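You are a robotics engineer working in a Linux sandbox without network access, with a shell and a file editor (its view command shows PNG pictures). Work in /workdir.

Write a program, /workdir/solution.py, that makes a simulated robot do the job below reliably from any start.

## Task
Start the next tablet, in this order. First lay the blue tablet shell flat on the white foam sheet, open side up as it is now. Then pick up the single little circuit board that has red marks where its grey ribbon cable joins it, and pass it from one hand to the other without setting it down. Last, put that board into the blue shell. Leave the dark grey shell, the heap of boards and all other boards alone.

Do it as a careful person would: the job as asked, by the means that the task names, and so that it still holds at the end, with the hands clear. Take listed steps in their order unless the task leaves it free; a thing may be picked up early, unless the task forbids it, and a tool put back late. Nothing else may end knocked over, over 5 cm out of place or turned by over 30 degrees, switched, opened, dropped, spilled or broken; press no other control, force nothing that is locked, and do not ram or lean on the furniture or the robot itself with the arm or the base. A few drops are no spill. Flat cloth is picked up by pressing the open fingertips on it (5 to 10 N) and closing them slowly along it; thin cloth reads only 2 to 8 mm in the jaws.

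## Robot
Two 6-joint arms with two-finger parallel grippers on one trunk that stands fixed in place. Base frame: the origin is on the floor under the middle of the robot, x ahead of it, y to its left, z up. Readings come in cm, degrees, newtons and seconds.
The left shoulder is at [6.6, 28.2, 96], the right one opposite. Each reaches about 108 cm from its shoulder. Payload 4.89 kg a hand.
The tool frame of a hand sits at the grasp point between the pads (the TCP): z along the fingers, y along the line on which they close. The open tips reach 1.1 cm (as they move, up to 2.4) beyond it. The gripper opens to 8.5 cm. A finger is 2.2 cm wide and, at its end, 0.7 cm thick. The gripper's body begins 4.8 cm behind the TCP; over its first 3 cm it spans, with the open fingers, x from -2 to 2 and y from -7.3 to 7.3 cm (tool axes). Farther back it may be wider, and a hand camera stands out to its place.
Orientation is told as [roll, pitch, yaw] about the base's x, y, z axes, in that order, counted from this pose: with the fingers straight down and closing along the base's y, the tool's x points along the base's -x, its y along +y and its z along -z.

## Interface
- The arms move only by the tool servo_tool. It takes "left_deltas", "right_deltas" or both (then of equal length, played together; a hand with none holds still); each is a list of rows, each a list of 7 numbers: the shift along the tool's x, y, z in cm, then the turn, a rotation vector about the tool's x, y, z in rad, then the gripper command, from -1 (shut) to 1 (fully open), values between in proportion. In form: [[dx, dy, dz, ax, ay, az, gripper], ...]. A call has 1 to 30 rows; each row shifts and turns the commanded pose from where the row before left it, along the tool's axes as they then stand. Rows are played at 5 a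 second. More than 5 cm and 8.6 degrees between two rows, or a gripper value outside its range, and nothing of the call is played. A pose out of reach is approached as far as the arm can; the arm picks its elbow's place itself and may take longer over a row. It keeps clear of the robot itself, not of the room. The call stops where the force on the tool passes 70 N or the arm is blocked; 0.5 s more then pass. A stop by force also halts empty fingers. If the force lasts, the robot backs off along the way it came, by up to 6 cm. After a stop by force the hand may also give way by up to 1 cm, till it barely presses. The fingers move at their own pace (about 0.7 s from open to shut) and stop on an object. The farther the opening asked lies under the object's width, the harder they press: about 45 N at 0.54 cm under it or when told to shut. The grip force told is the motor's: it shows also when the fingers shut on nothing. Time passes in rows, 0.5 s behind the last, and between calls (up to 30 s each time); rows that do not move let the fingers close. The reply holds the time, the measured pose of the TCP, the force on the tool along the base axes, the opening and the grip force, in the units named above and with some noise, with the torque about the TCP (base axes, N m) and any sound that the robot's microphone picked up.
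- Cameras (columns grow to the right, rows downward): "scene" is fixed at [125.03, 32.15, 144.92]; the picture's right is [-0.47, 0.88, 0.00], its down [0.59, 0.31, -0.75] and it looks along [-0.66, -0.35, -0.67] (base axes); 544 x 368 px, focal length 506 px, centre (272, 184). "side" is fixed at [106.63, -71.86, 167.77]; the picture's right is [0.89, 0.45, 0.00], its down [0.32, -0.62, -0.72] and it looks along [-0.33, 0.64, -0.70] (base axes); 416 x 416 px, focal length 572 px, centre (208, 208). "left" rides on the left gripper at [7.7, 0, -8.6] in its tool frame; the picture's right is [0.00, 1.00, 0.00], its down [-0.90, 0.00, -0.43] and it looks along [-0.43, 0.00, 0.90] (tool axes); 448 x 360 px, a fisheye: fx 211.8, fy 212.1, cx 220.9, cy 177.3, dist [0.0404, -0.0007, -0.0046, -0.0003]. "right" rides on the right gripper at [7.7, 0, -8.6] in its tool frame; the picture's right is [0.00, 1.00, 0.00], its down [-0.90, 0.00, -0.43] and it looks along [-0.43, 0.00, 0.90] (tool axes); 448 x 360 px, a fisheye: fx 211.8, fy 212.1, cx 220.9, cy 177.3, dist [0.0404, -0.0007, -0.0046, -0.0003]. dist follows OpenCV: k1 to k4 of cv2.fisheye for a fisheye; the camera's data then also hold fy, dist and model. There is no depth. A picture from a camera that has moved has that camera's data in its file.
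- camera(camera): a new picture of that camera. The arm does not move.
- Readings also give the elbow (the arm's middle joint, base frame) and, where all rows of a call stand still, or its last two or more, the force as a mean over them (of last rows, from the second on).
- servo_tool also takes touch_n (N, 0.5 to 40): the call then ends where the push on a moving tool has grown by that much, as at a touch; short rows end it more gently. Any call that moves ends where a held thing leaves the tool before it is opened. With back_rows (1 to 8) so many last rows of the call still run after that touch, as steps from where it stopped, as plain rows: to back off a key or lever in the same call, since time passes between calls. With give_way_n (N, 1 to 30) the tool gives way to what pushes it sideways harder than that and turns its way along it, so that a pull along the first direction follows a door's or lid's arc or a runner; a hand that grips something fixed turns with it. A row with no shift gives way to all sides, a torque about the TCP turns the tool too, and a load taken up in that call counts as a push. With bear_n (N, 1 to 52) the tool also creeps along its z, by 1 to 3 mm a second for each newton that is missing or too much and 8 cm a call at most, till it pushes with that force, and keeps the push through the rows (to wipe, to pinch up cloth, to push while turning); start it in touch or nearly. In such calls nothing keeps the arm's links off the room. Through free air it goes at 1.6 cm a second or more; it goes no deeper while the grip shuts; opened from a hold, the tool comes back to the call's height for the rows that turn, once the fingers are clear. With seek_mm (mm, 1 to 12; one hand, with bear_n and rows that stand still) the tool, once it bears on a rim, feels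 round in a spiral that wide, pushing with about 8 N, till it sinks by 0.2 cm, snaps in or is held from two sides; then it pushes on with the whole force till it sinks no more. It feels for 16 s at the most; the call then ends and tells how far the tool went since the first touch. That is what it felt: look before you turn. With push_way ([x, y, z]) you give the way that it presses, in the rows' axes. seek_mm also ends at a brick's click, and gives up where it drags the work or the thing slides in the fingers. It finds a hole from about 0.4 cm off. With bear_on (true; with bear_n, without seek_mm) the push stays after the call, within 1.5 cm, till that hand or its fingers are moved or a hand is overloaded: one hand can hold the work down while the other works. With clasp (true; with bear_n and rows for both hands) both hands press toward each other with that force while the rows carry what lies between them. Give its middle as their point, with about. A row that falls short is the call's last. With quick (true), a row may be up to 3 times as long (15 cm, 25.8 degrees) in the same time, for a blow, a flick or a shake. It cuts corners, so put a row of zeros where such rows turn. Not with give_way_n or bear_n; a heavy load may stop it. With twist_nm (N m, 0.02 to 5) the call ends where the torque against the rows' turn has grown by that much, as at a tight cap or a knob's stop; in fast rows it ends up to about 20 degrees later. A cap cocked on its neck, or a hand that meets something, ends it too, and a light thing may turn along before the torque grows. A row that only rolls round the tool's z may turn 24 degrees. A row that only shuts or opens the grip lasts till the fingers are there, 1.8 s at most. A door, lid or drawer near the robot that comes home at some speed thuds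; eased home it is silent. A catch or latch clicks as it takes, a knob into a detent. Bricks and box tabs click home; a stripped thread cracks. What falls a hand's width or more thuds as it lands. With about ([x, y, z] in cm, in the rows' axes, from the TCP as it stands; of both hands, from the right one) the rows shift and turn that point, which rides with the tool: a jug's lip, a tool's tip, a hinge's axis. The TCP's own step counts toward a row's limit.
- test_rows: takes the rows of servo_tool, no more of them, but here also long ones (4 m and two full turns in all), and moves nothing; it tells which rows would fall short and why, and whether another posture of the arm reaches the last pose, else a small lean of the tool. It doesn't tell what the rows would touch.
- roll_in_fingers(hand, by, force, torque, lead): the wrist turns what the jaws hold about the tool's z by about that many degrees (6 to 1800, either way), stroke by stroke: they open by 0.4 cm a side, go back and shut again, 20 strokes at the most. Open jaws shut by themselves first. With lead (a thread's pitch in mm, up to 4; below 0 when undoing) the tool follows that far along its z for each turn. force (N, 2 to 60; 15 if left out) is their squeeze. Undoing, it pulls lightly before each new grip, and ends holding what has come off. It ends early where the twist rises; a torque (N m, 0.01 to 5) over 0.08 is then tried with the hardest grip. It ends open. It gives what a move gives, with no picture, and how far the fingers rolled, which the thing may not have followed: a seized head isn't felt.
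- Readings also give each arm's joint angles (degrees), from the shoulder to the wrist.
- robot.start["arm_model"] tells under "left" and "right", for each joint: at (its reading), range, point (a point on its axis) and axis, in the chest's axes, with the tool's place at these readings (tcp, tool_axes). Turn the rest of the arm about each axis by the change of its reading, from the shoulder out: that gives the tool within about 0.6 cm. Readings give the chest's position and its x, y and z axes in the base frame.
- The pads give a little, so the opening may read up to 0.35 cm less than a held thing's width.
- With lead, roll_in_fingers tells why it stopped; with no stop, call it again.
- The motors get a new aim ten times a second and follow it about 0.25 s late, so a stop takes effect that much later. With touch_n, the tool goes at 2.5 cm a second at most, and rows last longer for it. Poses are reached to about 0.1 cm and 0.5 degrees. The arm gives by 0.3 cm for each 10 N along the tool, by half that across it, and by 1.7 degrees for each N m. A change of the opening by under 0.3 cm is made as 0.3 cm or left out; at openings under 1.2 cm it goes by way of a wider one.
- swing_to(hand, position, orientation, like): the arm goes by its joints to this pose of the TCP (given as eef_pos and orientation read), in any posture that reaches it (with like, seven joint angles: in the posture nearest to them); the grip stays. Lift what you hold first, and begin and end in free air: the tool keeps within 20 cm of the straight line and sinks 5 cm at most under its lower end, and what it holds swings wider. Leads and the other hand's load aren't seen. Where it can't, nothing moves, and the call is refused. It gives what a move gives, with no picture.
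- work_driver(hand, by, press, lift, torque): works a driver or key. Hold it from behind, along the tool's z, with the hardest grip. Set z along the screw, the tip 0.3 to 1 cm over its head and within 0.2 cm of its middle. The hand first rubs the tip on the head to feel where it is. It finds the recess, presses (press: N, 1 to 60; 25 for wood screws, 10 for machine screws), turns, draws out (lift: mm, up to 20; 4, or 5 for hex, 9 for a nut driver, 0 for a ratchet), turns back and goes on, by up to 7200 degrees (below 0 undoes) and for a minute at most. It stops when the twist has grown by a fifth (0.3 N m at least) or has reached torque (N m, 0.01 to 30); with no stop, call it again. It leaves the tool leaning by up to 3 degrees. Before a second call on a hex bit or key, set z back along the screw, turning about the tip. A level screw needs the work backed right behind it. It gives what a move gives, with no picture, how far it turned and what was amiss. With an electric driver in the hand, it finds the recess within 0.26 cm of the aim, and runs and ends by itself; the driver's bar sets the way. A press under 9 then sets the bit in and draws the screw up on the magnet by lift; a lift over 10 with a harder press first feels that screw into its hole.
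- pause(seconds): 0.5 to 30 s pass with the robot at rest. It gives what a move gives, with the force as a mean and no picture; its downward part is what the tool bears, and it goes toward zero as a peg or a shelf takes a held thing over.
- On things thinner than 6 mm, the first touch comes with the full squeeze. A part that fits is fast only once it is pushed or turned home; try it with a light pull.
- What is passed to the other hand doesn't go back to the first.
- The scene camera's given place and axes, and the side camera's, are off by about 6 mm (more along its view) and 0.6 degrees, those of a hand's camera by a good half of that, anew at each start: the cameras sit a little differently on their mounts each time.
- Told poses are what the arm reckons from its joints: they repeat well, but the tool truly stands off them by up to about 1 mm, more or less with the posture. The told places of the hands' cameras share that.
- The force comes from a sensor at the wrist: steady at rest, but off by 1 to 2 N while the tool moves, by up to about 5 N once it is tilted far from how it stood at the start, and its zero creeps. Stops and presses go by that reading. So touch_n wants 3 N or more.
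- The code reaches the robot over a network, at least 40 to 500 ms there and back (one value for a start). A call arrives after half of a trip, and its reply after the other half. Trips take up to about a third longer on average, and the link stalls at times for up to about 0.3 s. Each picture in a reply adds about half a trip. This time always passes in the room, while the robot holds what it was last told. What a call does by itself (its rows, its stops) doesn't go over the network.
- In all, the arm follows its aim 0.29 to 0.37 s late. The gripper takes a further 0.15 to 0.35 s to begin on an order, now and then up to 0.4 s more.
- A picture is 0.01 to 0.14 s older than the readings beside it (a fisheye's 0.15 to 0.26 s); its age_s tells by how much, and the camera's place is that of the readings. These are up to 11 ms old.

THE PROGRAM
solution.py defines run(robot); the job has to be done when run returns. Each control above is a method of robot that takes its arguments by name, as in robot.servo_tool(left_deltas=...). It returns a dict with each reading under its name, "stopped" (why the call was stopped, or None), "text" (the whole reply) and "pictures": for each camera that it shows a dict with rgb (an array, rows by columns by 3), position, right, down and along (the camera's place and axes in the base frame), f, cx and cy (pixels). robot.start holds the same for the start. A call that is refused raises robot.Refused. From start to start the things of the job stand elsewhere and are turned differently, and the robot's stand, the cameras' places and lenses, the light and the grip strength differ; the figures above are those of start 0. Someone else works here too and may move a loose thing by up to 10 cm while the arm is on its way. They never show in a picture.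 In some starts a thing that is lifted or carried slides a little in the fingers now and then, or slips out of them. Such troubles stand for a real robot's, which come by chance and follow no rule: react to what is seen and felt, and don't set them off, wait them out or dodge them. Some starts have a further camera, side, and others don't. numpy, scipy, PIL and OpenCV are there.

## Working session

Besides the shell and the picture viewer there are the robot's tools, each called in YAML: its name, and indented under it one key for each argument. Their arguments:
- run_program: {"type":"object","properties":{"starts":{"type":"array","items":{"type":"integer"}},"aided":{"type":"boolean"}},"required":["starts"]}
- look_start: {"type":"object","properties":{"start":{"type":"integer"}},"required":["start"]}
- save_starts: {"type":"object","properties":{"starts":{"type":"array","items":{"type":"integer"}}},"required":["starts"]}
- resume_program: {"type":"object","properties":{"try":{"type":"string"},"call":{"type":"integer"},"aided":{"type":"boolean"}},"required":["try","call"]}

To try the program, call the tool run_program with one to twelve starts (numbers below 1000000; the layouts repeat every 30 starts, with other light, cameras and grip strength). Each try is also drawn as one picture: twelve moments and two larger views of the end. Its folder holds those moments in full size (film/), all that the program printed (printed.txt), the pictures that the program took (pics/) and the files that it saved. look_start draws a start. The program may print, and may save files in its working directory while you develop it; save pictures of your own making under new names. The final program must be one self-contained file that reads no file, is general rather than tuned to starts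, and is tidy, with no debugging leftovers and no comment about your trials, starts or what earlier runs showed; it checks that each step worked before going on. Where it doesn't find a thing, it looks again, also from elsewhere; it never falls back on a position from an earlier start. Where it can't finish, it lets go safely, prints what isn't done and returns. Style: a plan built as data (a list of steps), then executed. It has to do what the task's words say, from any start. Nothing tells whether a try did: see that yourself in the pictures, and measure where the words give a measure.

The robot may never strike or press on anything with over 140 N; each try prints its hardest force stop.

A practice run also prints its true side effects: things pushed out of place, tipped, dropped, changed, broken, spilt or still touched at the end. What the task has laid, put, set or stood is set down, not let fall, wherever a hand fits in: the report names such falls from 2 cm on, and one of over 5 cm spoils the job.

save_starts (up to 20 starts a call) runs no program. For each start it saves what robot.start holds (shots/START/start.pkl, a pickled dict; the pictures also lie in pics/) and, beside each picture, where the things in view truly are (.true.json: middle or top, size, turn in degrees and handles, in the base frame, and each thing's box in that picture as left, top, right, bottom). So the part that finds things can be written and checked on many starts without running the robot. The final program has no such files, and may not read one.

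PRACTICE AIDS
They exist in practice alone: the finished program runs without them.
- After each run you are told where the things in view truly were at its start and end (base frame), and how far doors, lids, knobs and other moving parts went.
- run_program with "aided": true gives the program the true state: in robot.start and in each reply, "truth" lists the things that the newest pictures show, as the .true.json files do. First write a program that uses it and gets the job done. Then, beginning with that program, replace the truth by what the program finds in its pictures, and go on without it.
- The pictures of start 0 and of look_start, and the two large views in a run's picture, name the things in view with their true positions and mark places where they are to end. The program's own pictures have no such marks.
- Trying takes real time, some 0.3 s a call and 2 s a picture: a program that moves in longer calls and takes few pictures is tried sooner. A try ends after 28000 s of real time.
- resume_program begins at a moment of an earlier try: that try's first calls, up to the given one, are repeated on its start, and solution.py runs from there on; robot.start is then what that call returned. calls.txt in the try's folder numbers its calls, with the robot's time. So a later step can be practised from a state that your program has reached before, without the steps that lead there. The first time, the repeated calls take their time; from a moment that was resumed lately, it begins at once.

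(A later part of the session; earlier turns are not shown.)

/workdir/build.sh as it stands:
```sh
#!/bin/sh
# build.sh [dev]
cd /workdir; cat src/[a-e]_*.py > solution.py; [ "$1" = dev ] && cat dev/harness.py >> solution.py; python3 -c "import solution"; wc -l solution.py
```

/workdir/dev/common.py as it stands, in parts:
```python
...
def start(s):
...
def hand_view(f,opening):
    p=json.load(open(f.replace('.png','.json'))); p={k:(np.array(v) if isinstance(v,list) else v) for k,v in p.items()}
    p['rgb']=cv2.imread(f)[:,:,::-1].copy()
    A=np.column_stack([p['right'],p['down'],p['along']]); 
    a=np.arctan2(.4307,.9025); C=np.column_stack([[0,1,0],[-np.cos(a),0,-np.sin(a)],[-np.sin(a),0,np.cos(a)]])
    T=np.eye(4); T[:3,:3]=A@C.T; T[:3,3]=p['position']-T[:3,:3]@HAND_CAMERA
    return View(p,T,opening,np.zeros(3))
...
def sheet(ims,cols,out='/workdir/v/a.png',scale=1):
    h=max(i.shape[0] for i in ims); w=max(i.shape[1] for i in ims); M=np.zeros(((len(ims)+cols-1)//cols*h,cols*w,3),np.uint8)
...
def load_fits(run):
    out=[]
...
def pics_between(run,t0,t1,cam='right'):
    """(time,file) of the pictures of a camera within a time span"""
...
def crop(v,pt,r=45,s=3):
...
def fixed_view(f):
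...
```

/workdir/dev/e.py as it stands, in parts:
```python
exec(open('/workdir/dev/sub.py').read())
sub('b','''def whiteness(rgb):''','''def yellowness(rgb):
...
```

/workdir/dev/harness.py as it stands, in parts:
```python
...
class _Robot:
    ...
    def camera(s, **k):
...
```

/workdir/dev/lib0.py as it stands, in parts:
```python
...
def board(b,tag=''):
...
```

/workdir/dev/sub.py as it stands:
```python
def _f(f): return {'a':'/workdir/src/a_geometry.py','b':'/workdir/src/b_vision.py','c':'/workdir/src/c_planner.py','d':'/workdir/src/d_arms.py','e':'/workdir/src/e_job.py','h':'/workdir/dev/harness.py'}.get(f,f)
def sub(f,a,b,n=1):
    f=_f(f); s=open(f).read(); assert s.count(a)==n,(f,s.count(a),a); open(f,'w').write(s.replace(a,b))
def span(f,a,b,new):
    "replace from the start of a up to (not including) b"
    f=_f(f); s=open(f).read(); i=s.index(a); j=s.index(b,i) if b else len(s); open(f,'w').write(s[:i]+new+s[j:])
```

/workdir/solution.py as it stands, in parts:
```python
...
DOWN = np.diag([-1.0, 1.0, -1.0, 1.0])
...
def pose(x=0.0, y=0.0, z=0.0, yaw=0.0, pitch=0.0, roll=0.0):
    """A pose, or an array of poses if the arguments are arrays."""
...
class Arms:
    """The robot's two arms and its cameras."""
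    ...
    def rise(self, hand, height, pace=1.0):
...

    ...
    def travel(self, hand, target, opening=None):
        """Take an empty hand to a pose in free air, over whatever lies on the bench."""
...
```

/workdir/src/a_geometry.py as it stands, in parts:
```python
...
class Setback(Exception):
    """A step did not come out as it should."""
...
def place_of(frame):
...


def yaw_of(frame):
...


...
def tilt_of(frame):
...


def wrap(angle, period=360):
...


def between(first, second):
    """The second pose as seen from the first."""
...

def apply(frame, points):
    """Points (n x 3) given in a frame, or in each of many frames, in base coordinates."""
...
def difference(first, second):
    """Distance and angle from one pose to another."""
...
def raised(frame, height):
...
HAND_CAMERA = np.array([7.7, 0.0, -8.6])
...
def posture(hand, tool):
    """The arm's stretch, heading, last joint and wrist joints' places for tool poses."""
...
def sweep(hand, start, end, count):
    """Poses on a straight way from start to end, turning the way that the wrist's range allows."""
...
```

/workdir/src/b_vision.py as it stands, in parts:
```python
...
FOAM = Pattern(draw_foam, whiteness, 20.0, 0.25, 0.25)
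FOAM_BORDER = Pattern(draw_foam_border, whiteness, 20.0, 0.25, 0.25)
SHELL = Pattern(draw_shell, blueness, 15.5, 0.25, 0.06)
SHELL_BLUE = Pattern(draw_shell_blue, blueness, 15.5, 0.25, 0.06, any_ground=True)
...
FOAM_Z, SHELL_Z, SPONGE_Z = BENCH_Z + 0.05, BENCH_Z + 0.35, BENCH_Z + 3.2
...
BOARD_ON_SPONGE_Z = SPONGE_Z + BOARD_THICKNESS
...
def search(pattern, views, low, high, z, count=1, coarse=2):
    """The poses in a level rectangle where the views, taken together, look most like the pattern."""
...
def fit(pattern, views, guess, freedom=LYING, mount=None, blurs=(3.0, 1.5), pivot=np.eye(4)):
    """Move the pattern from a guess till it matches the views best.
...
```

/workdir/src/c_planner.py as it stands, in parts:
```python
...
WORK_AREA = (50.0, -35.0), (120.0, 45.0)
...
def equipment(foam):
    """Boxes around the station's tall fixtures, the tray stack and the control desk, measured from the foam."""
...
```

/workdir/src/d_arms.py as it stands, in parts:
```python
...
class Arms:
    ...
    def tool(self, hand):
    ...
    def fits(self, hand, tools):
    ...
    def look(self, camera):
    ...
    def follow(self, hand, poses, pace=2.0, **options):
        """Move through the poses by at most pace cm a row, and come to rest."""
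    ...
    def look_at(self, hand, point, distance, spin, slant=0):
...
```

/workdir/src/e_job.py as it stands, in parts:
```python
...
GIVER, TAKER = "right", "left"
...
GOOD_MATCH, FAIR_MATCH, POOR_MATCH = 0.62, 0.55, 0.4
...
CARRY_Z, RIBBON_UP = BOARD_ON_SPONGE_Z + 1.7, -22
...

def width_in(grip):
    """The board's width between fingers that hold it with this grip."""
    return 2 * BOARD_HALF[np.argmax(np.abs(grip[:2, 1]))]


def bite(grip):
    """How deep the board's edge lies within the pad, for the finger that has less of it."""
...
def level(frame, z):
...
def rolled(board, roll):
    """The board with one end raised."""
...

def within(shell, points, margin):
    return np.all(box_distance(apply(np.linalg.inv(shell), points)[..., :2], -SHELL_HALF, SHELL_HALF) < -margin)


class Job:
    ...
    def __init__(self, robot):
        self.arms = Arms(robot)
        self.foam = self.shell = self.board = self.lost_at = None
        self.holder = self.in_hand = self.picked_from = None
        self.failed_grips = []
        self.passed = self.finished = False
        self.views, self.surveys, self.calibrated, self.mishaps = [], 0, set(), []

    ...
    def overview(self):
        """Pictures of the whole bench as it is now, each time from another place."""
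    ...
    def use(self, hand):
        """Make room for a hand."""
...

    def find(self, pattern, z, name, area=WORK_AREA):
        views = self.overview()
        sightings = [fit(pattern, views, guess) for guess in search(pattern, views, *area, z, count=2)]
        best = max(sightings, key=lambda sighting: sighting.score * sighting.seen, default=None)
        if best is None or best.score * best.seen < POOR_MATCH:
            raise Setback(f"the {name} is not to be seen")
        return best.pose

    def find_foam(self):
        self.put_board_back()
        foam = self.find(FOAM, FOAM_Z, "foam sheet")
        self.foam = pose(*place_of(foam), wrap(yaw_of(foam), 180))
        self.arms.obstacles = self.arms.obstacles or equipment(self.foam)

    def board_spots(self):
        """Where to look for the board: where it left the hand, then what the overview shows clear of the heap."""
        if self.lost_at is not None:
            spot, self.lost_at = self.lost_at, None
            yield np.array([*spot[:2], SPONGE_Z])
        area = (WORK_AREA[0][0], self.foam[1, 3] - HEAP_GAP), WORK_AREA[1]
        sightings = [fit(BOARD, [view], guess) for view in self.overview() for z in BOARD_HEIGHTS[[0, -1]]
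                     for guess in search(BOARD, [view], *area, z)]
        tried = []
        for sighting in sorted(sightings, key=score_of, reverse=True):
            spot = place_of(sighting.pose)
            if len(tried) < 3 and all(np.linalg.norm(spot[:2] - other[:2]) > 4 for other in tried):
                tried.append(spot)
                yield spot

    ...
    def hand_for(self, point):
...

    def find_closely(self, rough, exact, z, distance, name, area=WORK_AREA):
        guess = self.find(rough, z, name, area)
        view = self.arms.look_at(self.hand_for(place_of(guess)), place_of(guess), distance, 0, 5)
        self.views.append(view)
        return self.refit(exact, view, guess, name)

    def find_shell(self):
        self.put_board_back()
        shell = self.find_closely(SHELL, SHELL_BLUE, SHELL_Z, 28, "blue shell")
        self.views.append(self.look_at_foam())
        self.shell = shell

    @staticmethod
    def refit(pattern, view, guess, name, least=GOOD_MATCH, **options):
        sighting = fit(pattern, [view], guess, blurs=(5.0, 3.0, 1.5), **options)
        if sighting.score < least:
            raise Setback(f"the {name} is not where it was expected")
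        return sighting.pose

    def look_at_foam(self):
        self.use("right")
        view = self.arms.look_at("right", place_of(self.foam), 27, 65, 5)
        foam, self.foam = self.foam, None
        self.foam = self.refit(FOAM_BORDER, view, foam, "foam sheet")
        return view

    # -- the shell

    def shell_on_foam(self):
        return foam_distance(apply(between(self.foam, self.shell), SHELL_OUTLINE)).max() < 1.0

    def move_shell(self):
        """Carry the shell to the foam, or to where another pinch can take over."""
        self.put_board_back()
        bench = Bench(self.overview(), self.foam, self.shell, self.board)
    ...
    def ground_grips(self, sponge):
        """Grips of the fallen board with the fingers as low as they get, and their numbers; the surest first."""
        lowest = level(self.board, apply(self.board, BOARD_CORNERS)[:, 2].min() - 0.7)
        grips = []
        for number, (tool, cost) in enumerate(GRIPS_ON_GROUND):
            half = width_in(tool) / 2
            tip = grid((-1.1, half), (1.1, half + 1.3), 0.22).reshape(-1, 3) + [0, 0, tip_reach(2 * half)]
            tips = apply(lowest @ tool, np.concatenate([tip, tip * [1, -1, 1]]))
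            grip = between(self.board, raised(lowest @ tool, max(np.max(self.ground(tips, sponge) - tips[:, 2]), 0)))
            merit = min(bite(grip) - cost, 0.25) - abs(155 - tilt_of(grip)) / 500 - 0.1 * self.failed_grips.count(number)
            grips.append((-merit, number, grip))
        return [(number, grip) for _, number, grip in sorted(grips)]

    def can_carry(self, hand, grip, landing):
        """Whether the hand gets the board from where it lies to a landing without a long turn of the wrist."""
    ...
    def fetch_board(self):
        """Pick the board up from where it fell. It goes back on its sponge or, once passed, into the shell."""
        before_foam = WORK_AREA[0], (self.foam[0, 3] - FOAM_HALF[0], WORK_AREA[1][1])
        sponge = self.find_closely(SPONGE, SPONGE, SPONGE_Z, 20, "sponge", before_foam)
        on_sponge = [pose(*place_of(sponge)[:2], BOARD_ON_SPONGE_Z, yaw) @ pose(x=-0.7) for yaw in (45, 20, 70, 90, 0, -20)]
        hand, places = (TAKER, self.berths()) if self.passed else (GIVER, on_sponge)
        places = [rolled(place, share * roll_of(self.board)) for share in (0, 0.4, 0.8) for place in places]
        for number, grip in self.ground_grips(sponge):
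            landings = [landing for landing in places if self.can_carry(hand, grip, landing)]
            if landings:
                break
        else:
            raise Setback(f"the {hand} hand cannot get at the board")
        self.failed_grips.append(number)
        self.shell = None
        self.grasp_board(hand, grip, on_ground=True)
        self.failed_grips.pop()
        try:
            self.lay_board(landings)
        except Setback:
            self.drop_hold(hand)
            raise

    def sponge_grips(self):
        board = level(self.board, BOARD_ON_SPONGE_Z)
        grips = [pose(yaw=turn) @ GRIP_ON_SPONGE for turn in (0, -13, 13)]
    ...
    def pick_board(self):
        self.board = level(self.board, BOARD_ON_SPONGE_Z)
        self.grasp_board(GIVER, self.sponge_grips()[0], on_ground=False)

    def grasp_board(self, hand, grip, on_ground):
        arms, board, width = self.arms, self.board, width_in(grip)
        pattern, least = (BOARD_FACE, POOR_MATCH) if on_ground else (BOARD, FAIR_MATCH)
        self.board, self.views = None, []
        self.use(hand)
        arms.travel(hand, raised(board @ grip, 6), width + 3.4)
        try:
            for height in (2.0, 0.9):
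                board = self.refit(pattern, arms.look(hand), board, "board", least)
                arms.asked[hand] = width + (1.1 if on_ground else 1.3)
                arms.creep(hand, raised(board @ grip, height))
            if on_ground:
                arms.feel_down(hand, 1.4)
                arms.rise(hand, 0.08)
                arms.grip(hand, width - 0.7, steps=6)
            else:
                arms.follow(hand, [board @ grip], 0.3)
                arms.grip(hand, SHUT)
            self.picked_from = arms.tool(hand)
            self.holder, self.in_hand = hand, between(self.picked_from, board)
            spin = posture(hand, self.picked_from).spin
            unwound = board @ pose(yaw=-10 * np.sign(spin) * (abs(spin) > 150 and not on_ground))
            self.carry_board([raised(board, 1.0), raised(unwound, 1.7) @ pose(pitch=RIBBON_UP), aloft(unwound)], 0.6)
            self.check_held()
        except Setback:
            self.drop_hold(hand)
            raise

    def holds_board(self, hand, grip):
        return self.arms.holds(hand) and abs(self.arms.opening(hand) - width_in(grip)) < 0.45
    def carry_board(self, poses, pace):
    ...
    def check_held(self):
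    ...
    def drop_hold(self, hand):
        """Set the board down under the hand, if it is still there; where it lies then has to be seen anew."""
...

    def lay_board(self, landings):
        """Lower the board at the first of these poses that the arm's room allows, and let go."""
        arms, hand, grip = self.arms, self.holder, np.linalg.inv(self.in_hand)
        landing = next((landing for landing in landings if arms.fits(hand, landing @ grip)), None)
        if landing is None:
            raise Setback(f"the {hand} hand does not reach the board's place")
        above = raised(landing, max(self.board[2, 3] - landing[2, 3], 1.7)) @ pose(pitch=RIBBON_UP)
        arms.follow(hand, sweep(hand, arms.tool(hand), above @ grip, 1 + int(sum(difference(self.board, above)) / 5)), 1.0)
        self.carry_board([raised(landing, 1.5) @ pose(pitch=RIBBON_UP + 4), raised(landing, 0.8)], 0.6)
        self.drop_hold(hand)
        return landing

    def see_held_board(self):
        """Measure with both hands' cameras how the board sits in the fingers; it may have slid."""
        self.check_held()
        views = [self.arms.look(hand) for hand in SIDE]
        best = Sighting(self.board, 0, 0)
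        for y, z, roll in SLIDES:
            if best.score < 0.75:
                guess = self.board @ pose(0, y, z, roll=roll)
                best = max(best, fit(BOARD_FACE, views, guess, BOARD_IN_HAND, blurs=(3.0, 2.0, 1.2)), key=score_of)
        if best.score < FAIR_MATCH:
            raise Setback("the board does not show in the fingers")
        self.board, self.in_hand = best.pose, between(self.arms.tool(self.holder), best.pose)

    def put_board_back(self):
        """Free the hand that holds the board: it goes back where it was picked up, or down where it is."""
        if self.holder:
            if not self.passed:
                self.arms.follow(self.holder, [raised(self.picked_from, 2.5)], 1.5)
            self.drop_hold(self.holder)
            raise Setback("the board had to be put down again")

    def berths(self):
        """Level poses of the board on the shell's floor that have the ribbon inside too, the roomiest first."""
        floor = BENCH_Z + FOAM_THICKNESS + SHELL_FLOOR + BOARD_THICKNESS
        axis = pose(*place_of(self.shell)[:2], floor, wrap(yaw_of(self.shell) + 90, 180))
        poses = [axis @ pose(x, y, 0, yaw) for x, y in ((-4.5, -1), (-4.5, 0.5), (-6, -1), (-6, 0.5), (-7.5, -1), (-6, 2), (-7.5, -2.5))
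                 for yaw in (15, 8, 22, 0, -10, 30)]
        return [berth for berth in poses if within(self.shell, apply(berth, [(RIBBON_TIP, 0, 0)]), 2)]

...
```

```bash
cd /workdir; ls runs/019_start28/pics; python3 - <<'EOF'
import cv2,glob,numpy as np
exec(open('/workdir/dev/common.py').read())
ims=[]
for cam in ('side','scene'):
    for f in sorted(glob.glob(f'/workdir/runs/019_start28/pics/*_{cam}.png'))[-6:]:
        ims.append(crop(fixed_view(f),(84,-14,79),75,2.2))
sheet(ims,4)
EOF
```

```text
384_side.json
384_side.png
385_scene.json
385_scene.png
387_side.json
387_side.png
388_scene.json
388_scene.png
390_side.json
390_side.png
391_scene.json
391_scene.png
393_side.json
393_side.png
394_scene.json
394_scene.png
396_side.json
396_side.png
397_scene.json
397_scene.png
399_side.json
399_side.png
400_scene.json
400_scene.png
```

View /workdir/v/a.png

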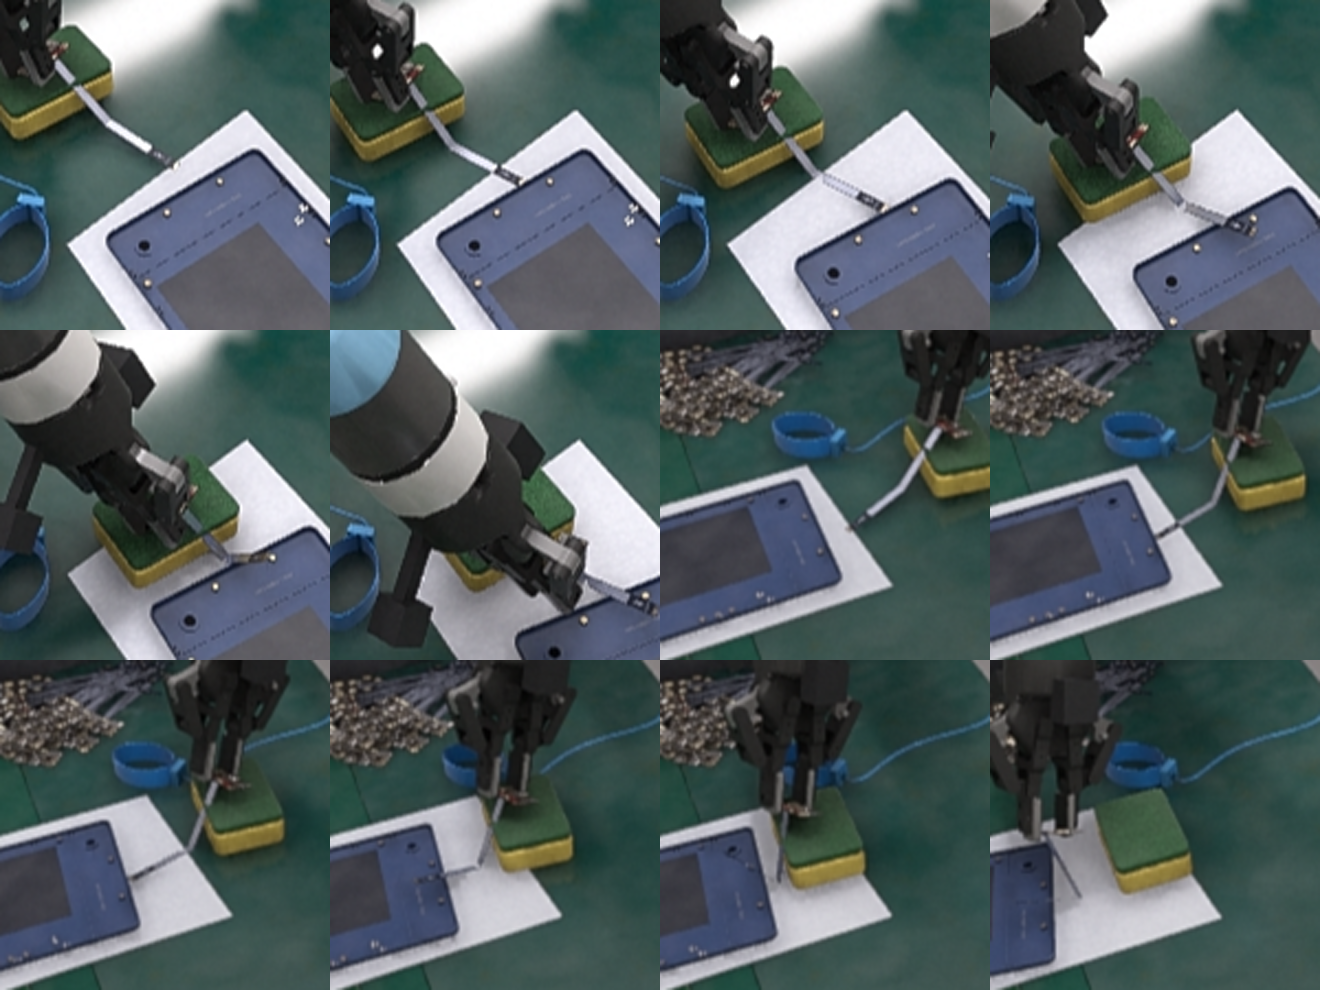

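```bash
cd /workdir && cat src/[a-e]_*.py > solution.py; cat >> solution.py <<'EOF'
def run(robot):
    robot.start.setdefault('pictures', {})
    arms = Arms(robot); arms.asked['right'] = 0
    r = robot.camera(camera='right')
    print([(t['name'], t['centre'], t.get('tilt'), {k: v for k, v in t.items() if 'turn' in k or 'open' in k or 'joint' in k}) for t in r['truth'] if t['name'] in ('sponge', 'returned board', 'ribbon cable') and t['centre'][1] > -25])
    arms.travel('left', pose(72, -1, 87, 90, -55) @ pose(yaw=180) @ DOWN); robot.camera(camera='left')
    arms.travel('left', pose(72, -6, 82, 90, -60) @ pose(yaw=180) @ DOWN); robot.camera(camera='left')
    arms.rise('right', 2); r = robot.camera(camera='left'); robot.camera(camera='right')
    print([(t['name'], t['centre']) for t in r['truth'] if t['name'] in ('sponge', 'returned board', 'ribbon cable') and t['centre'][1] > -25])
    arms.rise('right', 3); r = robot.camera(camera='left')
    print([(t['name'], t['centre']) for t in r['truth'] if t['name'] in ('sponge', 'returned board', 'ribbon cable') and t['centre'][1] > -25])
EOF
```

```text
(no output)
```

resume_program:
  try: "018_start28"
  call: 332
  aided: true

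```text
start 28: the program crashed; ended at 815 s after 2 calls; force stops 0; side effects: reel board is still touched; picture: runs/020_start28/film.png
truly, at the start (base frame, cm): tablet shell middle [79.1, 12.2, 76.4], turned 93.0 degrees; foam sheet middle [97.1, -13.3, 76.0], its own corners [[81.8, -3.6, 76.1], [83.9, -22.3, 76.1], [112.4, -23.0, 75.8], [110.3, -4.2, 75.8]], 100% lying open; returned board middle [72.0, -16.0, 79.4], turned 90.0 degrees; screw shaker middle [69.0, 28.5, 77.5], turned -70.0 degrees; ribbon cable middle [72.0, -11.4, 79.2], turned to 2.0 degrees (shut 0.0, open 120.0); earth cord middle [70.8, -24.7, 76.2]; sponge middle [72.0, -16.0, 77.6]; ribbon cable middle [72.0, -4.9, 78.5], turned to 8.3 degrees (shut 0.0, open 120.0); tweezer leg middle [71.5, -57.4, 96.9], turned to -0.0 degrees (shut 0.0, open 3.0); tweezers middle [71.8, -57.4, 96.9], turned -56.0 degrees; strap snap middle [80.2, -23.2, 77.0], turned 134.0 degrees; emergency stop middle [93.1, 36.5, 84.6], slid to 0.0 (shut 0.0, open 0.6); wrist strap middle [82.8, -25.9, 77.1], its own corners [[80.4, -23.7, 76.1], [80.7, -23.4, 76.1], [80.7, -23.4, 78.2], [80.5, -23.7, 78.2]], 17% lying open
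truly, at the end (base frame, cm): tablet shell middle [97.0, -13.0, 76.5], turned 89.0 degrees; foam sheet middle [97.1, -13.3, 76.0], its own corners [[81.8, -3.6, 76.1], [83.9, -22.3, 76.1], [112.4, -22.9, 75.8], [110.3, -4.2, 75.8]], 100% lying open; returned board middle [71.1, -16.4, 80.8], turned 21.0 degrees; sponge middle [71.1, -16.2, 77.9]; ribbon cable middle [74.6, -15.0, 79.2], turned to 61.7 degrees (shut 0.0, open 120.0); earth cord middle [70.8, -24.7, 76.2]; strap snap middle [80.2, -23.2, 77.0], turned 134.0 degrees; ribbon cable middle [80.0, -12.7, 76.7], turned to -30.7 degrees (shut 0.0, open 120.0); wrist strap middle [82.8, -25.9, 77.1], its own corners [[80.4, -23.7, 76.1], [80.7, -23.4, 76.1], [80.7, -23.4, 78.2], [80.5, -23.7, 78.2]], 17% lying open; ribbon cable middle [80.4, -38.8, 77.5], turned to -8.6 degrees (shut 0.0, open 120.0); charging board middle [85.1, -35.6, 76.3], turned -135.0 degrees; charging board middle [87.8, -34.3, 76.2], turned -145.0 degrees; ribbon cable middle [81.9, -38.9, 76.2], turned to 0.5 degrees (shut 0.0, open 120.0); charging board middle [86.8, -36.2, 77.7], turned -137.0 degrees; ribbon cable middle [78.6, -40.8, 76.1], turned to -0.9 degrees (shut 0.0, open 120.0); charging board middle [87.8, -35.8, 76.9], turned -141.0 degrees
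truly, parts that move: ribbon cable turns from 0 (shut) to 120 (open) degrees: 2 at the start, 2 to 2 on the way, 2 at the end; ribbon cable turns from 0 (shut) to 120 (open) degrees: 8.3 at the start, 8.3 to 8.3 on the way, 8.3 at the end; tweezer leg turns from 0 (shut) to 3 (open) degrees: -0 at the start, -0 to -0 on the way, -0 at the end; emergency stop slides from 0 (shut) to 6 (open) mm: 0 at the start, 0 to 0 on the way, 0 at the end; ribbon cable turns from 0 (shut) to 120 (open) degrees: 62.2 at the start, 62.1 to 62.2 on the way, 62.1 at the end; ribbon cable turns from 0 (shut) to 120 (open) degrees: -31.6 at the start, -31.6 to -31.6 on the way, -31.6 at the end; ribbon cable turns from 0 (shut) to 120 (open) degrees: -8.6 at the start, -8.6 to -8.6 on the way, -8.6 at the end; ribbon cable turns from 0 (shut) to 120 (open) degrees: 0.5 at the start, 0.5 to 0.5 on the way, 0.5 at the end
[('returned board', [71.1, -16.4, 80.8], 23, {}), ('sponge', [71.1, -16.2, 77.9], None, {}), ('ribbon cable', [74.6, -14.9, 79.2], None, {'shut_open': [0.0, 120.0]}), ('ribbon cable', [80.0, -12.7, 76.7], None, {'shut_open': [0.0, 120.0]})]
Traceback (most recent call last):
  File "solution.py", line 1322, in run
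    arms.travel('left', pose(72, -1, 87, 90, -55) @ pose(yaw=180) @ DOWN); robot.camera(camera='left')
    ~~~~~~~~~~~^^^^^^^^^^^^^^^^^^^^^^^^^^^^^^^^^^^^^^^^^^^^^^^^^^^^^^^^^^
  File "solution.py", line 760, in travel
    raise Setback(f"the {hand} arm did not get where it was sent")
<run_path>.Setback: the left arm did not get where it was sent
```

```bash
cd /workdir && ls runs/020_start28/pics; python3 - <<'EOF'
exec(open('/workdir/dev/common.py').read())
f=sorted(glob.glob('/workdir/runs/020_start28/pics/*_right.png'))[-1]
v=hand_view(f,2.5)
n=pics_between('018_start28',452,470)
ims=[crop(v,(71.1,-16.4,80.8),70,4)]
v2=hand_view(pics_between('018_start28',799,801)[0][1],3.9); ims.append(crop(v2,(71.1,-16.4,79.5),70,4))
sheet(ims,2)
EOF
```

```text
385_right.json
385_right.png
```

View /workdir/v/a.png

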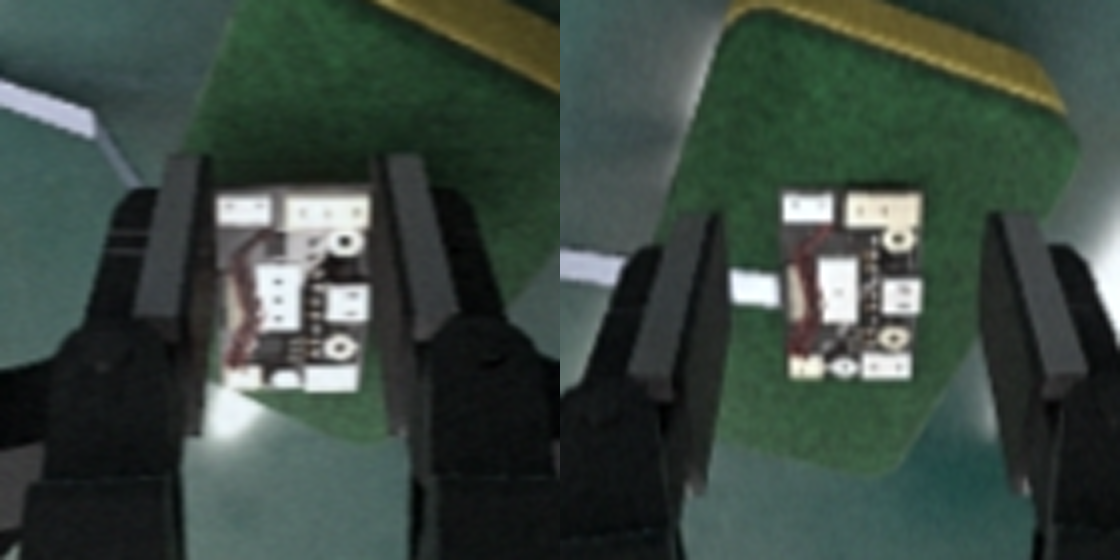

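```bash
cd /workdir && cat > dev/t13.py <<'EOF'
exec(open('/workdir/dev/common.py').read())
import re
for run in sorted(os.listdir('/workdir/runs')):
    if not run.startswith(('013','016','017','018')): continue
    try: F=load_fits(run)
    except Exception: continue
    P=[f for f in F if f['name']=='BOARD_FACE' and len(f['views'])==2]
    S=[f for f in F if f['name'].startswith('SHELL') and len(f['views'])==1 and P and f['now']<P[-1]['now']]
    if not P: continue
    sh=S[-1]['res']; o=''
    for v in P[-1]['views']:
        r=fit(SHELL_BLUE,[v],sh,blurs=(5.,3.,1.5)); d=difference(sh,r.pose); o+=' | %.2f seen %.2f d %.2f %.1f'%(r.score,r.seen,*d)
        r=fit(SHELL_BLUE,[v],pose(5,3)@sh,blurs=(5.,3.,1.5)); o+=' off: %.2f d %.1f'%(r.score,difference(sh,r.pose)[0])
    print(run,o)
F=load_fits('018_start28')
for f in F:
    if f['name']=='FOAM_BORDER' and (f['score']<.8 or f['now']<130):
        c=f['guess'][:2,3]+[6,-5]; r=max((fit(FOAM_BORDER,f['views'],g) for g in search(FOAM_BORDER,f['views'],c-12,c+12,FOAM_Z,count=2)),key=score_of)
        print(f['now'],'%.2f'%f['score'],place_of(f['res'])[:2],'search %.2f %.2f'%(r.score,r.seen),place_of(r.pose)[:2],'%.1f'%yaw_of(r.pose))
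EOF
python3 dev/t13.py
```

```text
013_start10  | 0.69 seen 0.71 d 0.24 1.3 off: 0.07 d 5.6 | 0.84 seen 0.78 d 0.28 2.5 off: 0.76 d 1.2
013_start11  | 0.73 seen 0.68 d 0.44 1.2 off: 0.61 d 0.9 | 0.84 seen 0.81 d 0.35 2.1 off: 0.74 d 1.2
013_start12  | 0.75 seen 0.70 d 0.24 1.0 off: 0.01 d 5.0 | 0.87 seen 0.79 d 0.30 1.2 off: 0.58 d 2.4
013_start13  | 0.74 seen 0.75 d 0.17 0.9 off: 0.44 d 1.8 | 0.88 seen 0.83 d 0.24 1.3 off: 0.88 d 0.2
013_start14  | 0.75 seen 0.68 d 0.35 0.2 off: 0.64 d 1.4 | 0.88 seen 0.80 d 0.24 1.5 off: 0.88 d 0.2
013_start15  | 0.80 seen 0.75 d 0.27 0.8 off: 0.16 d 3.3 | 0.71 seen 0.83 d 0.14 2.6 off: 0.36 d 3.2
013_start16  | 0.87 seen 0.72 d 0.13 1.5 off: 0.34 d 2.8 | 0.77 seen 0.76 d 0.13 0.6 off: 0.71 d 0.6
013_start17  | 0.72 seen 0.66 d 0.49 0.7 off: 0.60 d 1.5 | 0.88 seen 0.78 d 0.20 1.3 off: 0.88 d 0.2
013_start18  | 0.89 seen 0.71 d 0.09 1.7 off: 0.26 d 2.8 | 0.77 seen 0.77 d 0.14 1.2 off: 0.43 d 3.1
013_start7  | 0.77 seen 0.79 d 0.10 0.6 off: 0.33 d 1.9 | 0.69 seen 0.86 d 0.17 1.5 off: 0.51 d 3.4
013_start8  | 0.86 seen 0.71 d 0.09 0.8 off: 0.02 d 5.0 | 0.77 seen 0.77 d 0.13 0.3 off: 0.42 d 2.7
013_start9  | 0.77 seen 0.70 d 0.07 0.2 off: 0.77 d 0.3 | 0.89 seen 0.78 d 0.21 1.4 off: 0.89 d 0.2
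016_start19  | 0.86 seen 0.64 d 0.42 9.1 off: 0.02 d 4.1 | 0.76 seen 0.79 d 0.13 9.6 off: 0.63 d 1.3
016_start20  | 0.86 seen 0.70 d 0.17 0.3 off: 0.12 d 4.0 | 0.75 seen 0.76 d 0.15 0.6 off: 0.51 d 1.9
017_start21  | 0.88 seen 0.71 d 0.17 0.2 off: 0.15 d 3.7 | 0.73 seen 0.78 d 0.22 0.2 off: 0.69 d 0.8
017_start23  | 0.86 seen 0.68 d 0.27 0.1 off: 0.03 d 4.1 | 0.67 seen 0.76 d 0.29 1.4 off: 0.51 d 1.7
017_start25  | 0.84 seen 0.69 d 0.35 0.6 off: 0.10 d 4.0 | 0.68 seen 0.79 d 0.27 1.3 off: 0.37 d 2.9
017_start27  | 0.84 seen 0.69 d 0.35 0.1 off: -0.01 d 6.1 | 0.74 seen 0.77 d 0.16 0.1 off: 0.76 d 0.3
018_start22  | 0.86 seen 0.67 d 0.39 0.5 off: -0.01 d 5.4 | 0.72 seen 0.78 d 0.12 0.6 off: 0.68 d 0.7
018_start26  | 0.65 seen 0.78 d 0.36 2.9 off: 0.06 d 4.4 | 0.83 seen 0.84 d 0.51 2.2 off: 0.75 d 1.4
018_start28  | 0.17 seen 0.89 d 5.46 9.5 off: -0.23 d 6.6 | 0.18 seen 0.80 d 2.18 11.5 off: 0.00 d 4.0
018_start29  | 0.86 seen 0.68 d 0.11 0.4 off: 0.02 d 5.6 | 0.73 seen 0.77 d 0.20 0.4 off: 0.63 d 1.0
75.4 0.93 [ 97.02 -13.25] search 0.93 1.00 [ 97.02 -13.23] 0.3
125.9 0.93 [ 97.01 -13.25] search 0.93 1.00 [ 97.01 -13.25] 0.3
869.5 0.63 [ 97.03 -13.22] search 0.63 1.00 [ 97.03 -13.22] 0.0
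898.4 0.64 [ 97.05 -13.17] search 0.64 1.00 [ 97.05 -13.17] 0.0
943.7 0.57 [ 96.98 -13.29] search 0.66 0.51 [ 99.04 -27.52] 3.8
976.5 0.58 [ 96.96 -13.26] search 0.65 0.52 [ 99.04 -27.49] 3.7
1004.6 0.58 [ 96.95 -13.25] search 0.65 0.52 [ 99.04 -27.52] 3.9
1037.8 0.27 [ 51.5  -34.45] search 0.27 0.94 [ 46.48 -36.8 ] 171.2
1067.6 0.26 [ 51.47 -34.37] search 0.34 0.92 [ 45.96 -37.37] 173.3
1099.7 0.57 [ 96.96 -13.3 ] search 0.65 0.52 [ 99.05 -27.51] 3.8
1127.8 0.59 [ 96.96 -13.26] search 0.65 0.52 [ 99.05 -27.5 ] 3.8
1161.0 0.14 [ 52.7  -33.48] search 0.24 0.96 [ 46.47 -36.1 ] 173.6
1190.4 0.25 [ 51.49 -34.35] search 0.26 0.96 [ 46.1  -37.45] 173.8
1222.2 0.57 [ 96.96 -13.27] search 0.66 0.52 [ 99.06 -27.52] 3.9
1250.3 0.60 [ 96.93 -13.2 ] search 0.65 0.52 [ 99.05 -27.48] 3.9
```

```bash
cd /workdir && cat > /tmp/ed.py <<'EOF'
exec(open('/workdir/dev/sub.py').read())
span('e','    def find(self, pattern, z, name, area=WORK_AREA):','    def board_spots(self):','''    def find_foam(self):
        self.put_board_back()
        self.foam = unflipped(find([FOAM, FOAM_BORDER], self.overview(), FOAM_Z, "foam sheet"))
        self.arms.obstacles = self.arms.obstacles or equipment(self.foam)

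''')
span('e','    def find_closely(self','    # -- the shell','''    def find_closely(self, rough, exact, z, distance, name, area=WORK_AREA):
        guess = find([rough], self.overview(), z, name, area)
        view = self.arms.look_at(self.hand_for(place_of(guess)), place_of(guess), distance, 0, 5)
        self.views.append(view)
        return refit(exact, view, guess, name)

    def find_shell(self):
        self.put_board_back()
        shell = self.find_closely(SHELL, SHELL_BLUE, SHELL_Z, 28, "blue shell")
        self.views.append(self.look_at_foam())
        self.shell = shell

    def look_at_foam(self):
        self.use("right")
        middle = place_of(self.foam)
        view = self.arms.look_at("right", middle, 27, 65, 5)
        self.foam = None
        self.foam = unflipped(find([FOAM_BORDER], [view], FOAM_Z, "foam sheet", (middle[:2] - 11, middle[:2] + 11)))
        return view

''')
s=open('/workdir/src/e_job.py').read().replace('self.refit(','refit('); open('/workdir/src/e_job.py','w').write(s)
sub('e','''def width_in(grip):''','''def find(patterns, views, z, name, area=WORK_AREA):
    """The pose in an area where the views show most of one of the patterns."""
    sightings = [fit(pattern, views, guess) for pattern in patterns for guess in search(pattern, views, *area, z, count=2)]
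    best = max(sightings, key=lambda sighting: sighting.score * sighting.seen, default=None)
    if best is None or best.score * best.seen < POOR_MATCH:
        raise Setback(f"the {name} is not to be seen")
    return best.pose


def refit(pattern, view, guess, name, least=GOOD_MATCH, **options):
    """The exact pose of a thing that should lie close to a guess."""
    sighting = fit(pattern, [view], guess, blurs=(5.0, 3.0, 1.5), **options)
    if sighting.score < least:
        raise Setback(f"the {name} is not where it was expected")
    return sighting.pose


def unflipped(frame):
    return pose(*place_of(frame), wrap(yaw_of(frame), 180))


def width_in(grip):''')
sub('e','''def within(shell, points, margin):''','''def rests_on(sponge):
    """Poses of the board in the middle of the sponge, with its ribbon toward the free part of the bench."""
    return [pose(*place_of(sponge)[:2], BOARD_ON_SPONGE_Z, yaw) @ pose(x=-0.7) for yaw in (50, 70, 90, 110)]


def within(shell, points, margin):''')
span('e','''        on_sponge = [pose(''','''        places = [rolled(''','''        hand, places = (TAKER, self.berths()) if self.passed else (GIVER, rests_on(sponge))
''')
sub('e','''        try:
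            self.lay_board(landings)
        except Setback:
            self.drop_hold(hand)
            raise

    def sponge_grips''','''        self.lay_board(landings)

    def sponge_grips''')
span('e','    def lay_board(self, landings):','    def see_held_board','''    def lay_board(self, landings):
        """Lower the board at the first of these poses that the arm's room allows, and let go."""
        arms, hand, grip = self.arms, self.holder, np.linalg.inv(self.in_hand)
        try:
            landing = next((landing for landing in landings if arms.fits(hand, landing @ grip)), None)
            if landing is None:
                raise Setback(f"the {hand} hand does not reach the board's place")
            above = raised(landing, max(self.board[2, 3] - landing[2, 3], 1.7)) @ pose(pitch=RIBBON_UP)
            count = 1 + int(sum(difference(self.board, above)) / 5)
            arms.follow(hand, sweep(hand, arms.tool(hand), above @ grip, count), 1.0)
            self.carry_board([raised(landing, 1.5) @ pose(pitch=RIBBON_UP + 4), raised(landing, 0.8)], 0.6)
        finally:
            self.drop_hold(hand)
        return landing

''')
span('e','    def put_board_back(self):','    def berths(self):','''    def put_board_back(self):
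        """Free the hand that holds the board by laying it back on its sponge."""
        if self.holder:
            self.board = self.arms.tool(self.holder) @ self.in_hand
            landings = [rolled(rest, roll) for roll in (0, 15, 25) for rest in rests_on(self.picked_at)]
            self.lay_board([pose for pose in landings if self.can_carry(self.holder, np.linalg.inv(self.in_hand), pose)])
            raise Setback("the board had to be put down again")

'''.replace('[pose for pose in','[rest for rest in').replace('self.in_hand), pose)])','self.in_hand), rest)])'))
sub('e','self.holder = self.in_hand = self.picked_from = None','self.holder = self.in_hand = self.picked_at = None')
sub('e','''        self.board = level(self.board, BOARD_ON_SPONGE_Z)
        self.grasp_board(''','''        self.board = self.picked_at = level(self.board, BOARD_ON_SPONGE_Z)
        self.grasp_board(''')
sub('e','''            self.picked_from = arms.tool(hand)
            self.holder, self.in_hand = hand, between(self.picked_from, board)
            spin = posture(hand, self.picked_from).spin
''','''            self.holder, self.in_hand = hand, between(arms.tool(hand), board)
            spin = posture(hand, arms.tool(hand)).spin
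''')
sub('e','''            merit = min(bite(grip) - cost, 0.25) - abs(155 - tilt_of(grip)) / 500 - 0.1 * self.failed_grips.count(number)
            grips.append((-merit, number, grip))
''','''            eye = apply(grip, [HAND_CAMERA])[0]
            merit = min(bite(grip) - cost, 0.25) + min(eye[2] / np.linalg.norm(eye) - 0.45, 0)
            merit -= abs(155 - tilt_of(grip)) / 500 + 0.1 * self.failed_grips.count(number)
            grips.append((-merit, number, grip))
''')
sub('e','''        self.check_held()
        berths = sorted(''','''        self.check_held()
        shell, self.shell = self.shell, None
        self.shell = refit(SHELL_BLUE, self.arms.look(TAKER), shell, "blue shell", FAIR_MATCH)
        if not self.shell_on_foam():
            raise Setback("the blue shell no longer lies on the foam")
        berths = sorted(''')
EOF
python3 /tmp/ed.py && ./build.sh dev && cat dev/t6.py
```

```text
1394 solution.py
exec(open('/workdir/dev/common.py').read())
class R: start={'pictures':{}}
def name(g):
    up=-g[:3,2]; return '%s y%.1f up(%.1f,%.1f) cam(%.1f,%.1f)'%('short' if width_in(g)>3 else 'long',g[1,3],up[0],up[1],g[0,0],g[1,0])
for dx,dy in ((0,0),(5,5),(-5,-5),(5,-5),(-5,5)):
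    job=Job(R); S=pose(dx,dy)
    job.foam=S@pose(97.1,-8.3,76); job.shell=S@pose(97.1,-8.3,76.6,90); job.arms.obstacles=equipment(job.foam); sponge=S@pose(72,-11,79.2,90)
    on=[pose(*place_of(sponge)[:2], BOARD_ON_SPONGE_Z, yaw) @ pose(x=-0.7) for yaw in (45, 20, 70, 90, 0, -20)]
    print(dx,dy)
    for tag,b in (('45',pose(76.7,-9.7,77.95,74,0,45)),('bench',pose(79,-9.5,76.3,62)),('foam',pose(82,-9.5,76.5,55)),('rim',pose(84.1,-9.6,76.95,43,-12,12)),('top',pose(84.9,-9.3,77.25,12)),('in',pose(88,-9,76.6,36)),('in',pose(92.6,-9.4,76.6,15)),('wall',pose(92.6,-12.5,76.6,15)),('edge',pose(75,-10,79.2,80,0,22))):
        job.board=S@b; t0=time.time(); G=job.ground_grips(sponge); o=[]
        for k,(n,g) in enumerate(G):
            L=[round(float(yaw_of(l))) for l in on if job.can_carry('right',g,l)]
            if L: o.append('#%d %d %s b%.2f L%d'%(k,n,name(g),bite(g),L[0]))
            if len(o)==(2 if (dx,dy)==(0,0) else 1): break
        print('  %5s'%tag,' | '.join(o))
```

```bash
cd /workdir && sed -i "s/^    on=.*/    on=rests_on(sponge)/; s/('edge',pose(75,-10,79.2,80,0,22))/('edge',pose(75,-10,79.2,80,0,22)),('60',pose(75.85,-10.5,78.3,86,4,60)),('55',pose(76.7,-10.3,78.2,47,3,55))/; s/for l in on if job.can_carry('right',g,l)/for l in [rolled(p,s*roll_of(job.board)) for s in (0,.4,.8) for p in on] if job.can_carry('right',g,l)/; s/(2 if (dx,dy)==(0,0) else 1)/1/" dev/t6.py && python3 dev/t6.py
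```

```text
0 0
     45 #0 17 long y-0.9 up(0.0,0.7) cam(-0.0,-0.7) b0.52 L50
  bench #2 4 short y-0.0 up(-0.3,0.0) cam(1.0,-0.0) b0.11 L110
   foam #0 28 long y1.9 up(0.0,0.4) cam(-0.0,-0.9) b0.26 L50
    rim #0 34 long y3.1 up(0.1,0.8) cam(0.1,-0.5) b0.32 L50
    top #0 28 long y1.9 up(0.0,0.4) cam(-0.0,-0.9) b0.39 L50
     in #2 4 short y0.0 up(-0.3,0.0) cam(1.0,-0.0) b0.05 L90
     in #1 1 short y0.0 up(-0.4,-0.0) cam(-0.9,-0.0) b0.04 L110
   wall #19 1 short y0.0 up(-0.4,-0.0) cam(-0.9,-0.0) b-0.40 L110
   edge #0 37 long y2.3 up(0.0,0.4) cam(-0.0,-0.9) b1.01 L50
     60 #0 37 long y3.3 up(-0.1,0.9) cam(-0.0,-0.5) b0.58 L50
     55 #0 37 long y3.4 up(-0.1,0.8) cam(-0.0,-0.6) b0.73 L50
5 5
     45 #0 17 long y-0.9 up(0.0,0.7) cam(-0.0,-0.7) b0.52 L50
  bench #7 28 long y1.9 up(0.0,0.4) cam(-0.0,-0.9) b0.09 L50
   foam #0 28 long y1.9 up(0.0,0.4) cam(-0.0,-0.9) b0.26 L50
    rim #0 34 long y3.1 up(0.1,0.8) cam(0.1,-0.5) b0.32 L50
    top #12 12 long y-1.4 up(-0.0,-0.3) cam(0.0,1.0) b0.27 L50
     in #2 4 short y0.0 up(-0.3,0.0) cam(1.0,-0.0) b0.05 L110
     in #3 1 short y0.0 up(-0.4,-0.0) cam(-0.9,-0.0) b0.04 L110
   wall 
   edge #0 37 long y2.3 up(0.0,0.4) cam(-0.0,-0.9) b1.01 L50
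     60 #0 37 long y3.3 up(-0.1,0.9) cam(-0.0,-0.5) b0.58 L50
     55 #0 37 long y3.4 up(-0.1,0.8) cam(-0.0,-0.6) b0.73 L50
-5 -5
     45 #0 17 long y-0.9 up(0.0,0.7) cam(-0.0,-0.7) b0.52 L50
  bench #2 5 short y0.0 up(-0.3,-0.0) cam(-1.0,-0.0) b0.11 L50
   foam #0 28 long y1.9 up(0.0,0.4) cam(-0.0,-0.9) b0.26 L50
    rim #0 34 long y3.1 up(0.1,0.8) cam(0.1,-0.5) b0.32 L50
    top #0 8 long y-1.9 up(-0.0,-0.4) cam(0.0,0.9) b0.39 L50
     in #2 4 short y0.0 up(-0.3,0.0) cam(1.0,-0.0) b0.05 L50
     in #1 1 short y-0.0 up(-0.4,-0.0) cam(-0.9,-0.0) b0.04 L110
   wall #0 28 long y1.9 up(0.0,0.4) cam(-0.0,-0.9) b0.05 L50
   edge #0 37 long y2.3 up(0.0,0.4) cam(-0.0,-0.9) b1.01 L50
     60 #2 32 long y3.3 up(-0.1,1.0) cam(-0.0,-0.3) b0.98 L50
     55 #0 37 long y3.4 up(-0.1,0.8) cam(-0.0,-0.6) b0.73 L50
5 -5
     45 #0 17 long y-0.9 up(0.0,0.7) cam(-0.0,-0.7) b0.52 L50
  bench #2 5 short y-0.0 up(-0.3,-0.0) cam(-1.0,-0.0) b0.11 L50
   foam #0 28 long y1.9 up(0.0,0.4) cam(-0.0,-0.9) b0.26 L50
    rim #0 34 long y3.1 up(0.1,0.8) cam(0.1,-0.5) b0.32 L50
    top #0 29 long y1.9 up(-0.0,0.4) cam(-0.0,0.9) b0.39 L50
     in #2 4 short y0.0 up(-0.3,0.0) cam(1.0,-0.0) b0.05 L50
     in #3 1 short y0.0 up(-0.4,-0.0) cam(-0.9,-0.0) b0.04 L110
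   wall #19 1 short y0.0 up(-0.4,-0.0) cam(-0.9,-0.0) b-0.40 L110
   edge #0 37 long y2.3 up(0.0,0.4) cam(-0.0,-0.9) b1.01 L50
     60 #2 32 long y3.3 up(-0.1,1.0) cam(-0.0,-0.3) b0.98 L50
     55 #0 37 long y3.4 up(-0.1,0.8) cam(-0.0,-0.6) b0.73 L50
-5 5
     45 #0 17 long y-0.9 up(0.0,0.7) cam(-0.0,-0.7) b0.52 L50
  bench #7 8 long y-1.9 up(-0.0,-0.4) cam(0.0,0.9) b0.09 L50
   foam #0 28 long y1.9 up(0.0,0.4) cam(-0.0,-0.9) b0.26 L50
    rim #0 34 long y3.1 up(0.1,0.8) cam(0.1,-0.5) b0.32 L50
    top #2 28 long y1.9 up(0.0,0.4) cam(-0.0,-0.9) b0.39 L50
     in #2 4 short y0.0 up(-0.3,0.0) cam(1.0,-0.0) b0.05 L110
     in #5 5 short y-0.0 up(-0.3,-0.0) cam(-1.0,-0.0) b0.05 L110
   wall #0 28 long y1.9 up(0.0,0.4) cam(-0.0,-0.9) b0.05 L50
   edge #0 37 long y2.3 up(0.0,0.4) cam(-0.0,-0.9) b1.01 L50
     60 #0 37 long y3.3 up(-0.1,0.9) cam(-0.0,-0.5) b0.58 L50
     55 #0 37 long y3.4 up(-0.1,0.8) cam(-0.0,-0.6) b0.73 L50
```

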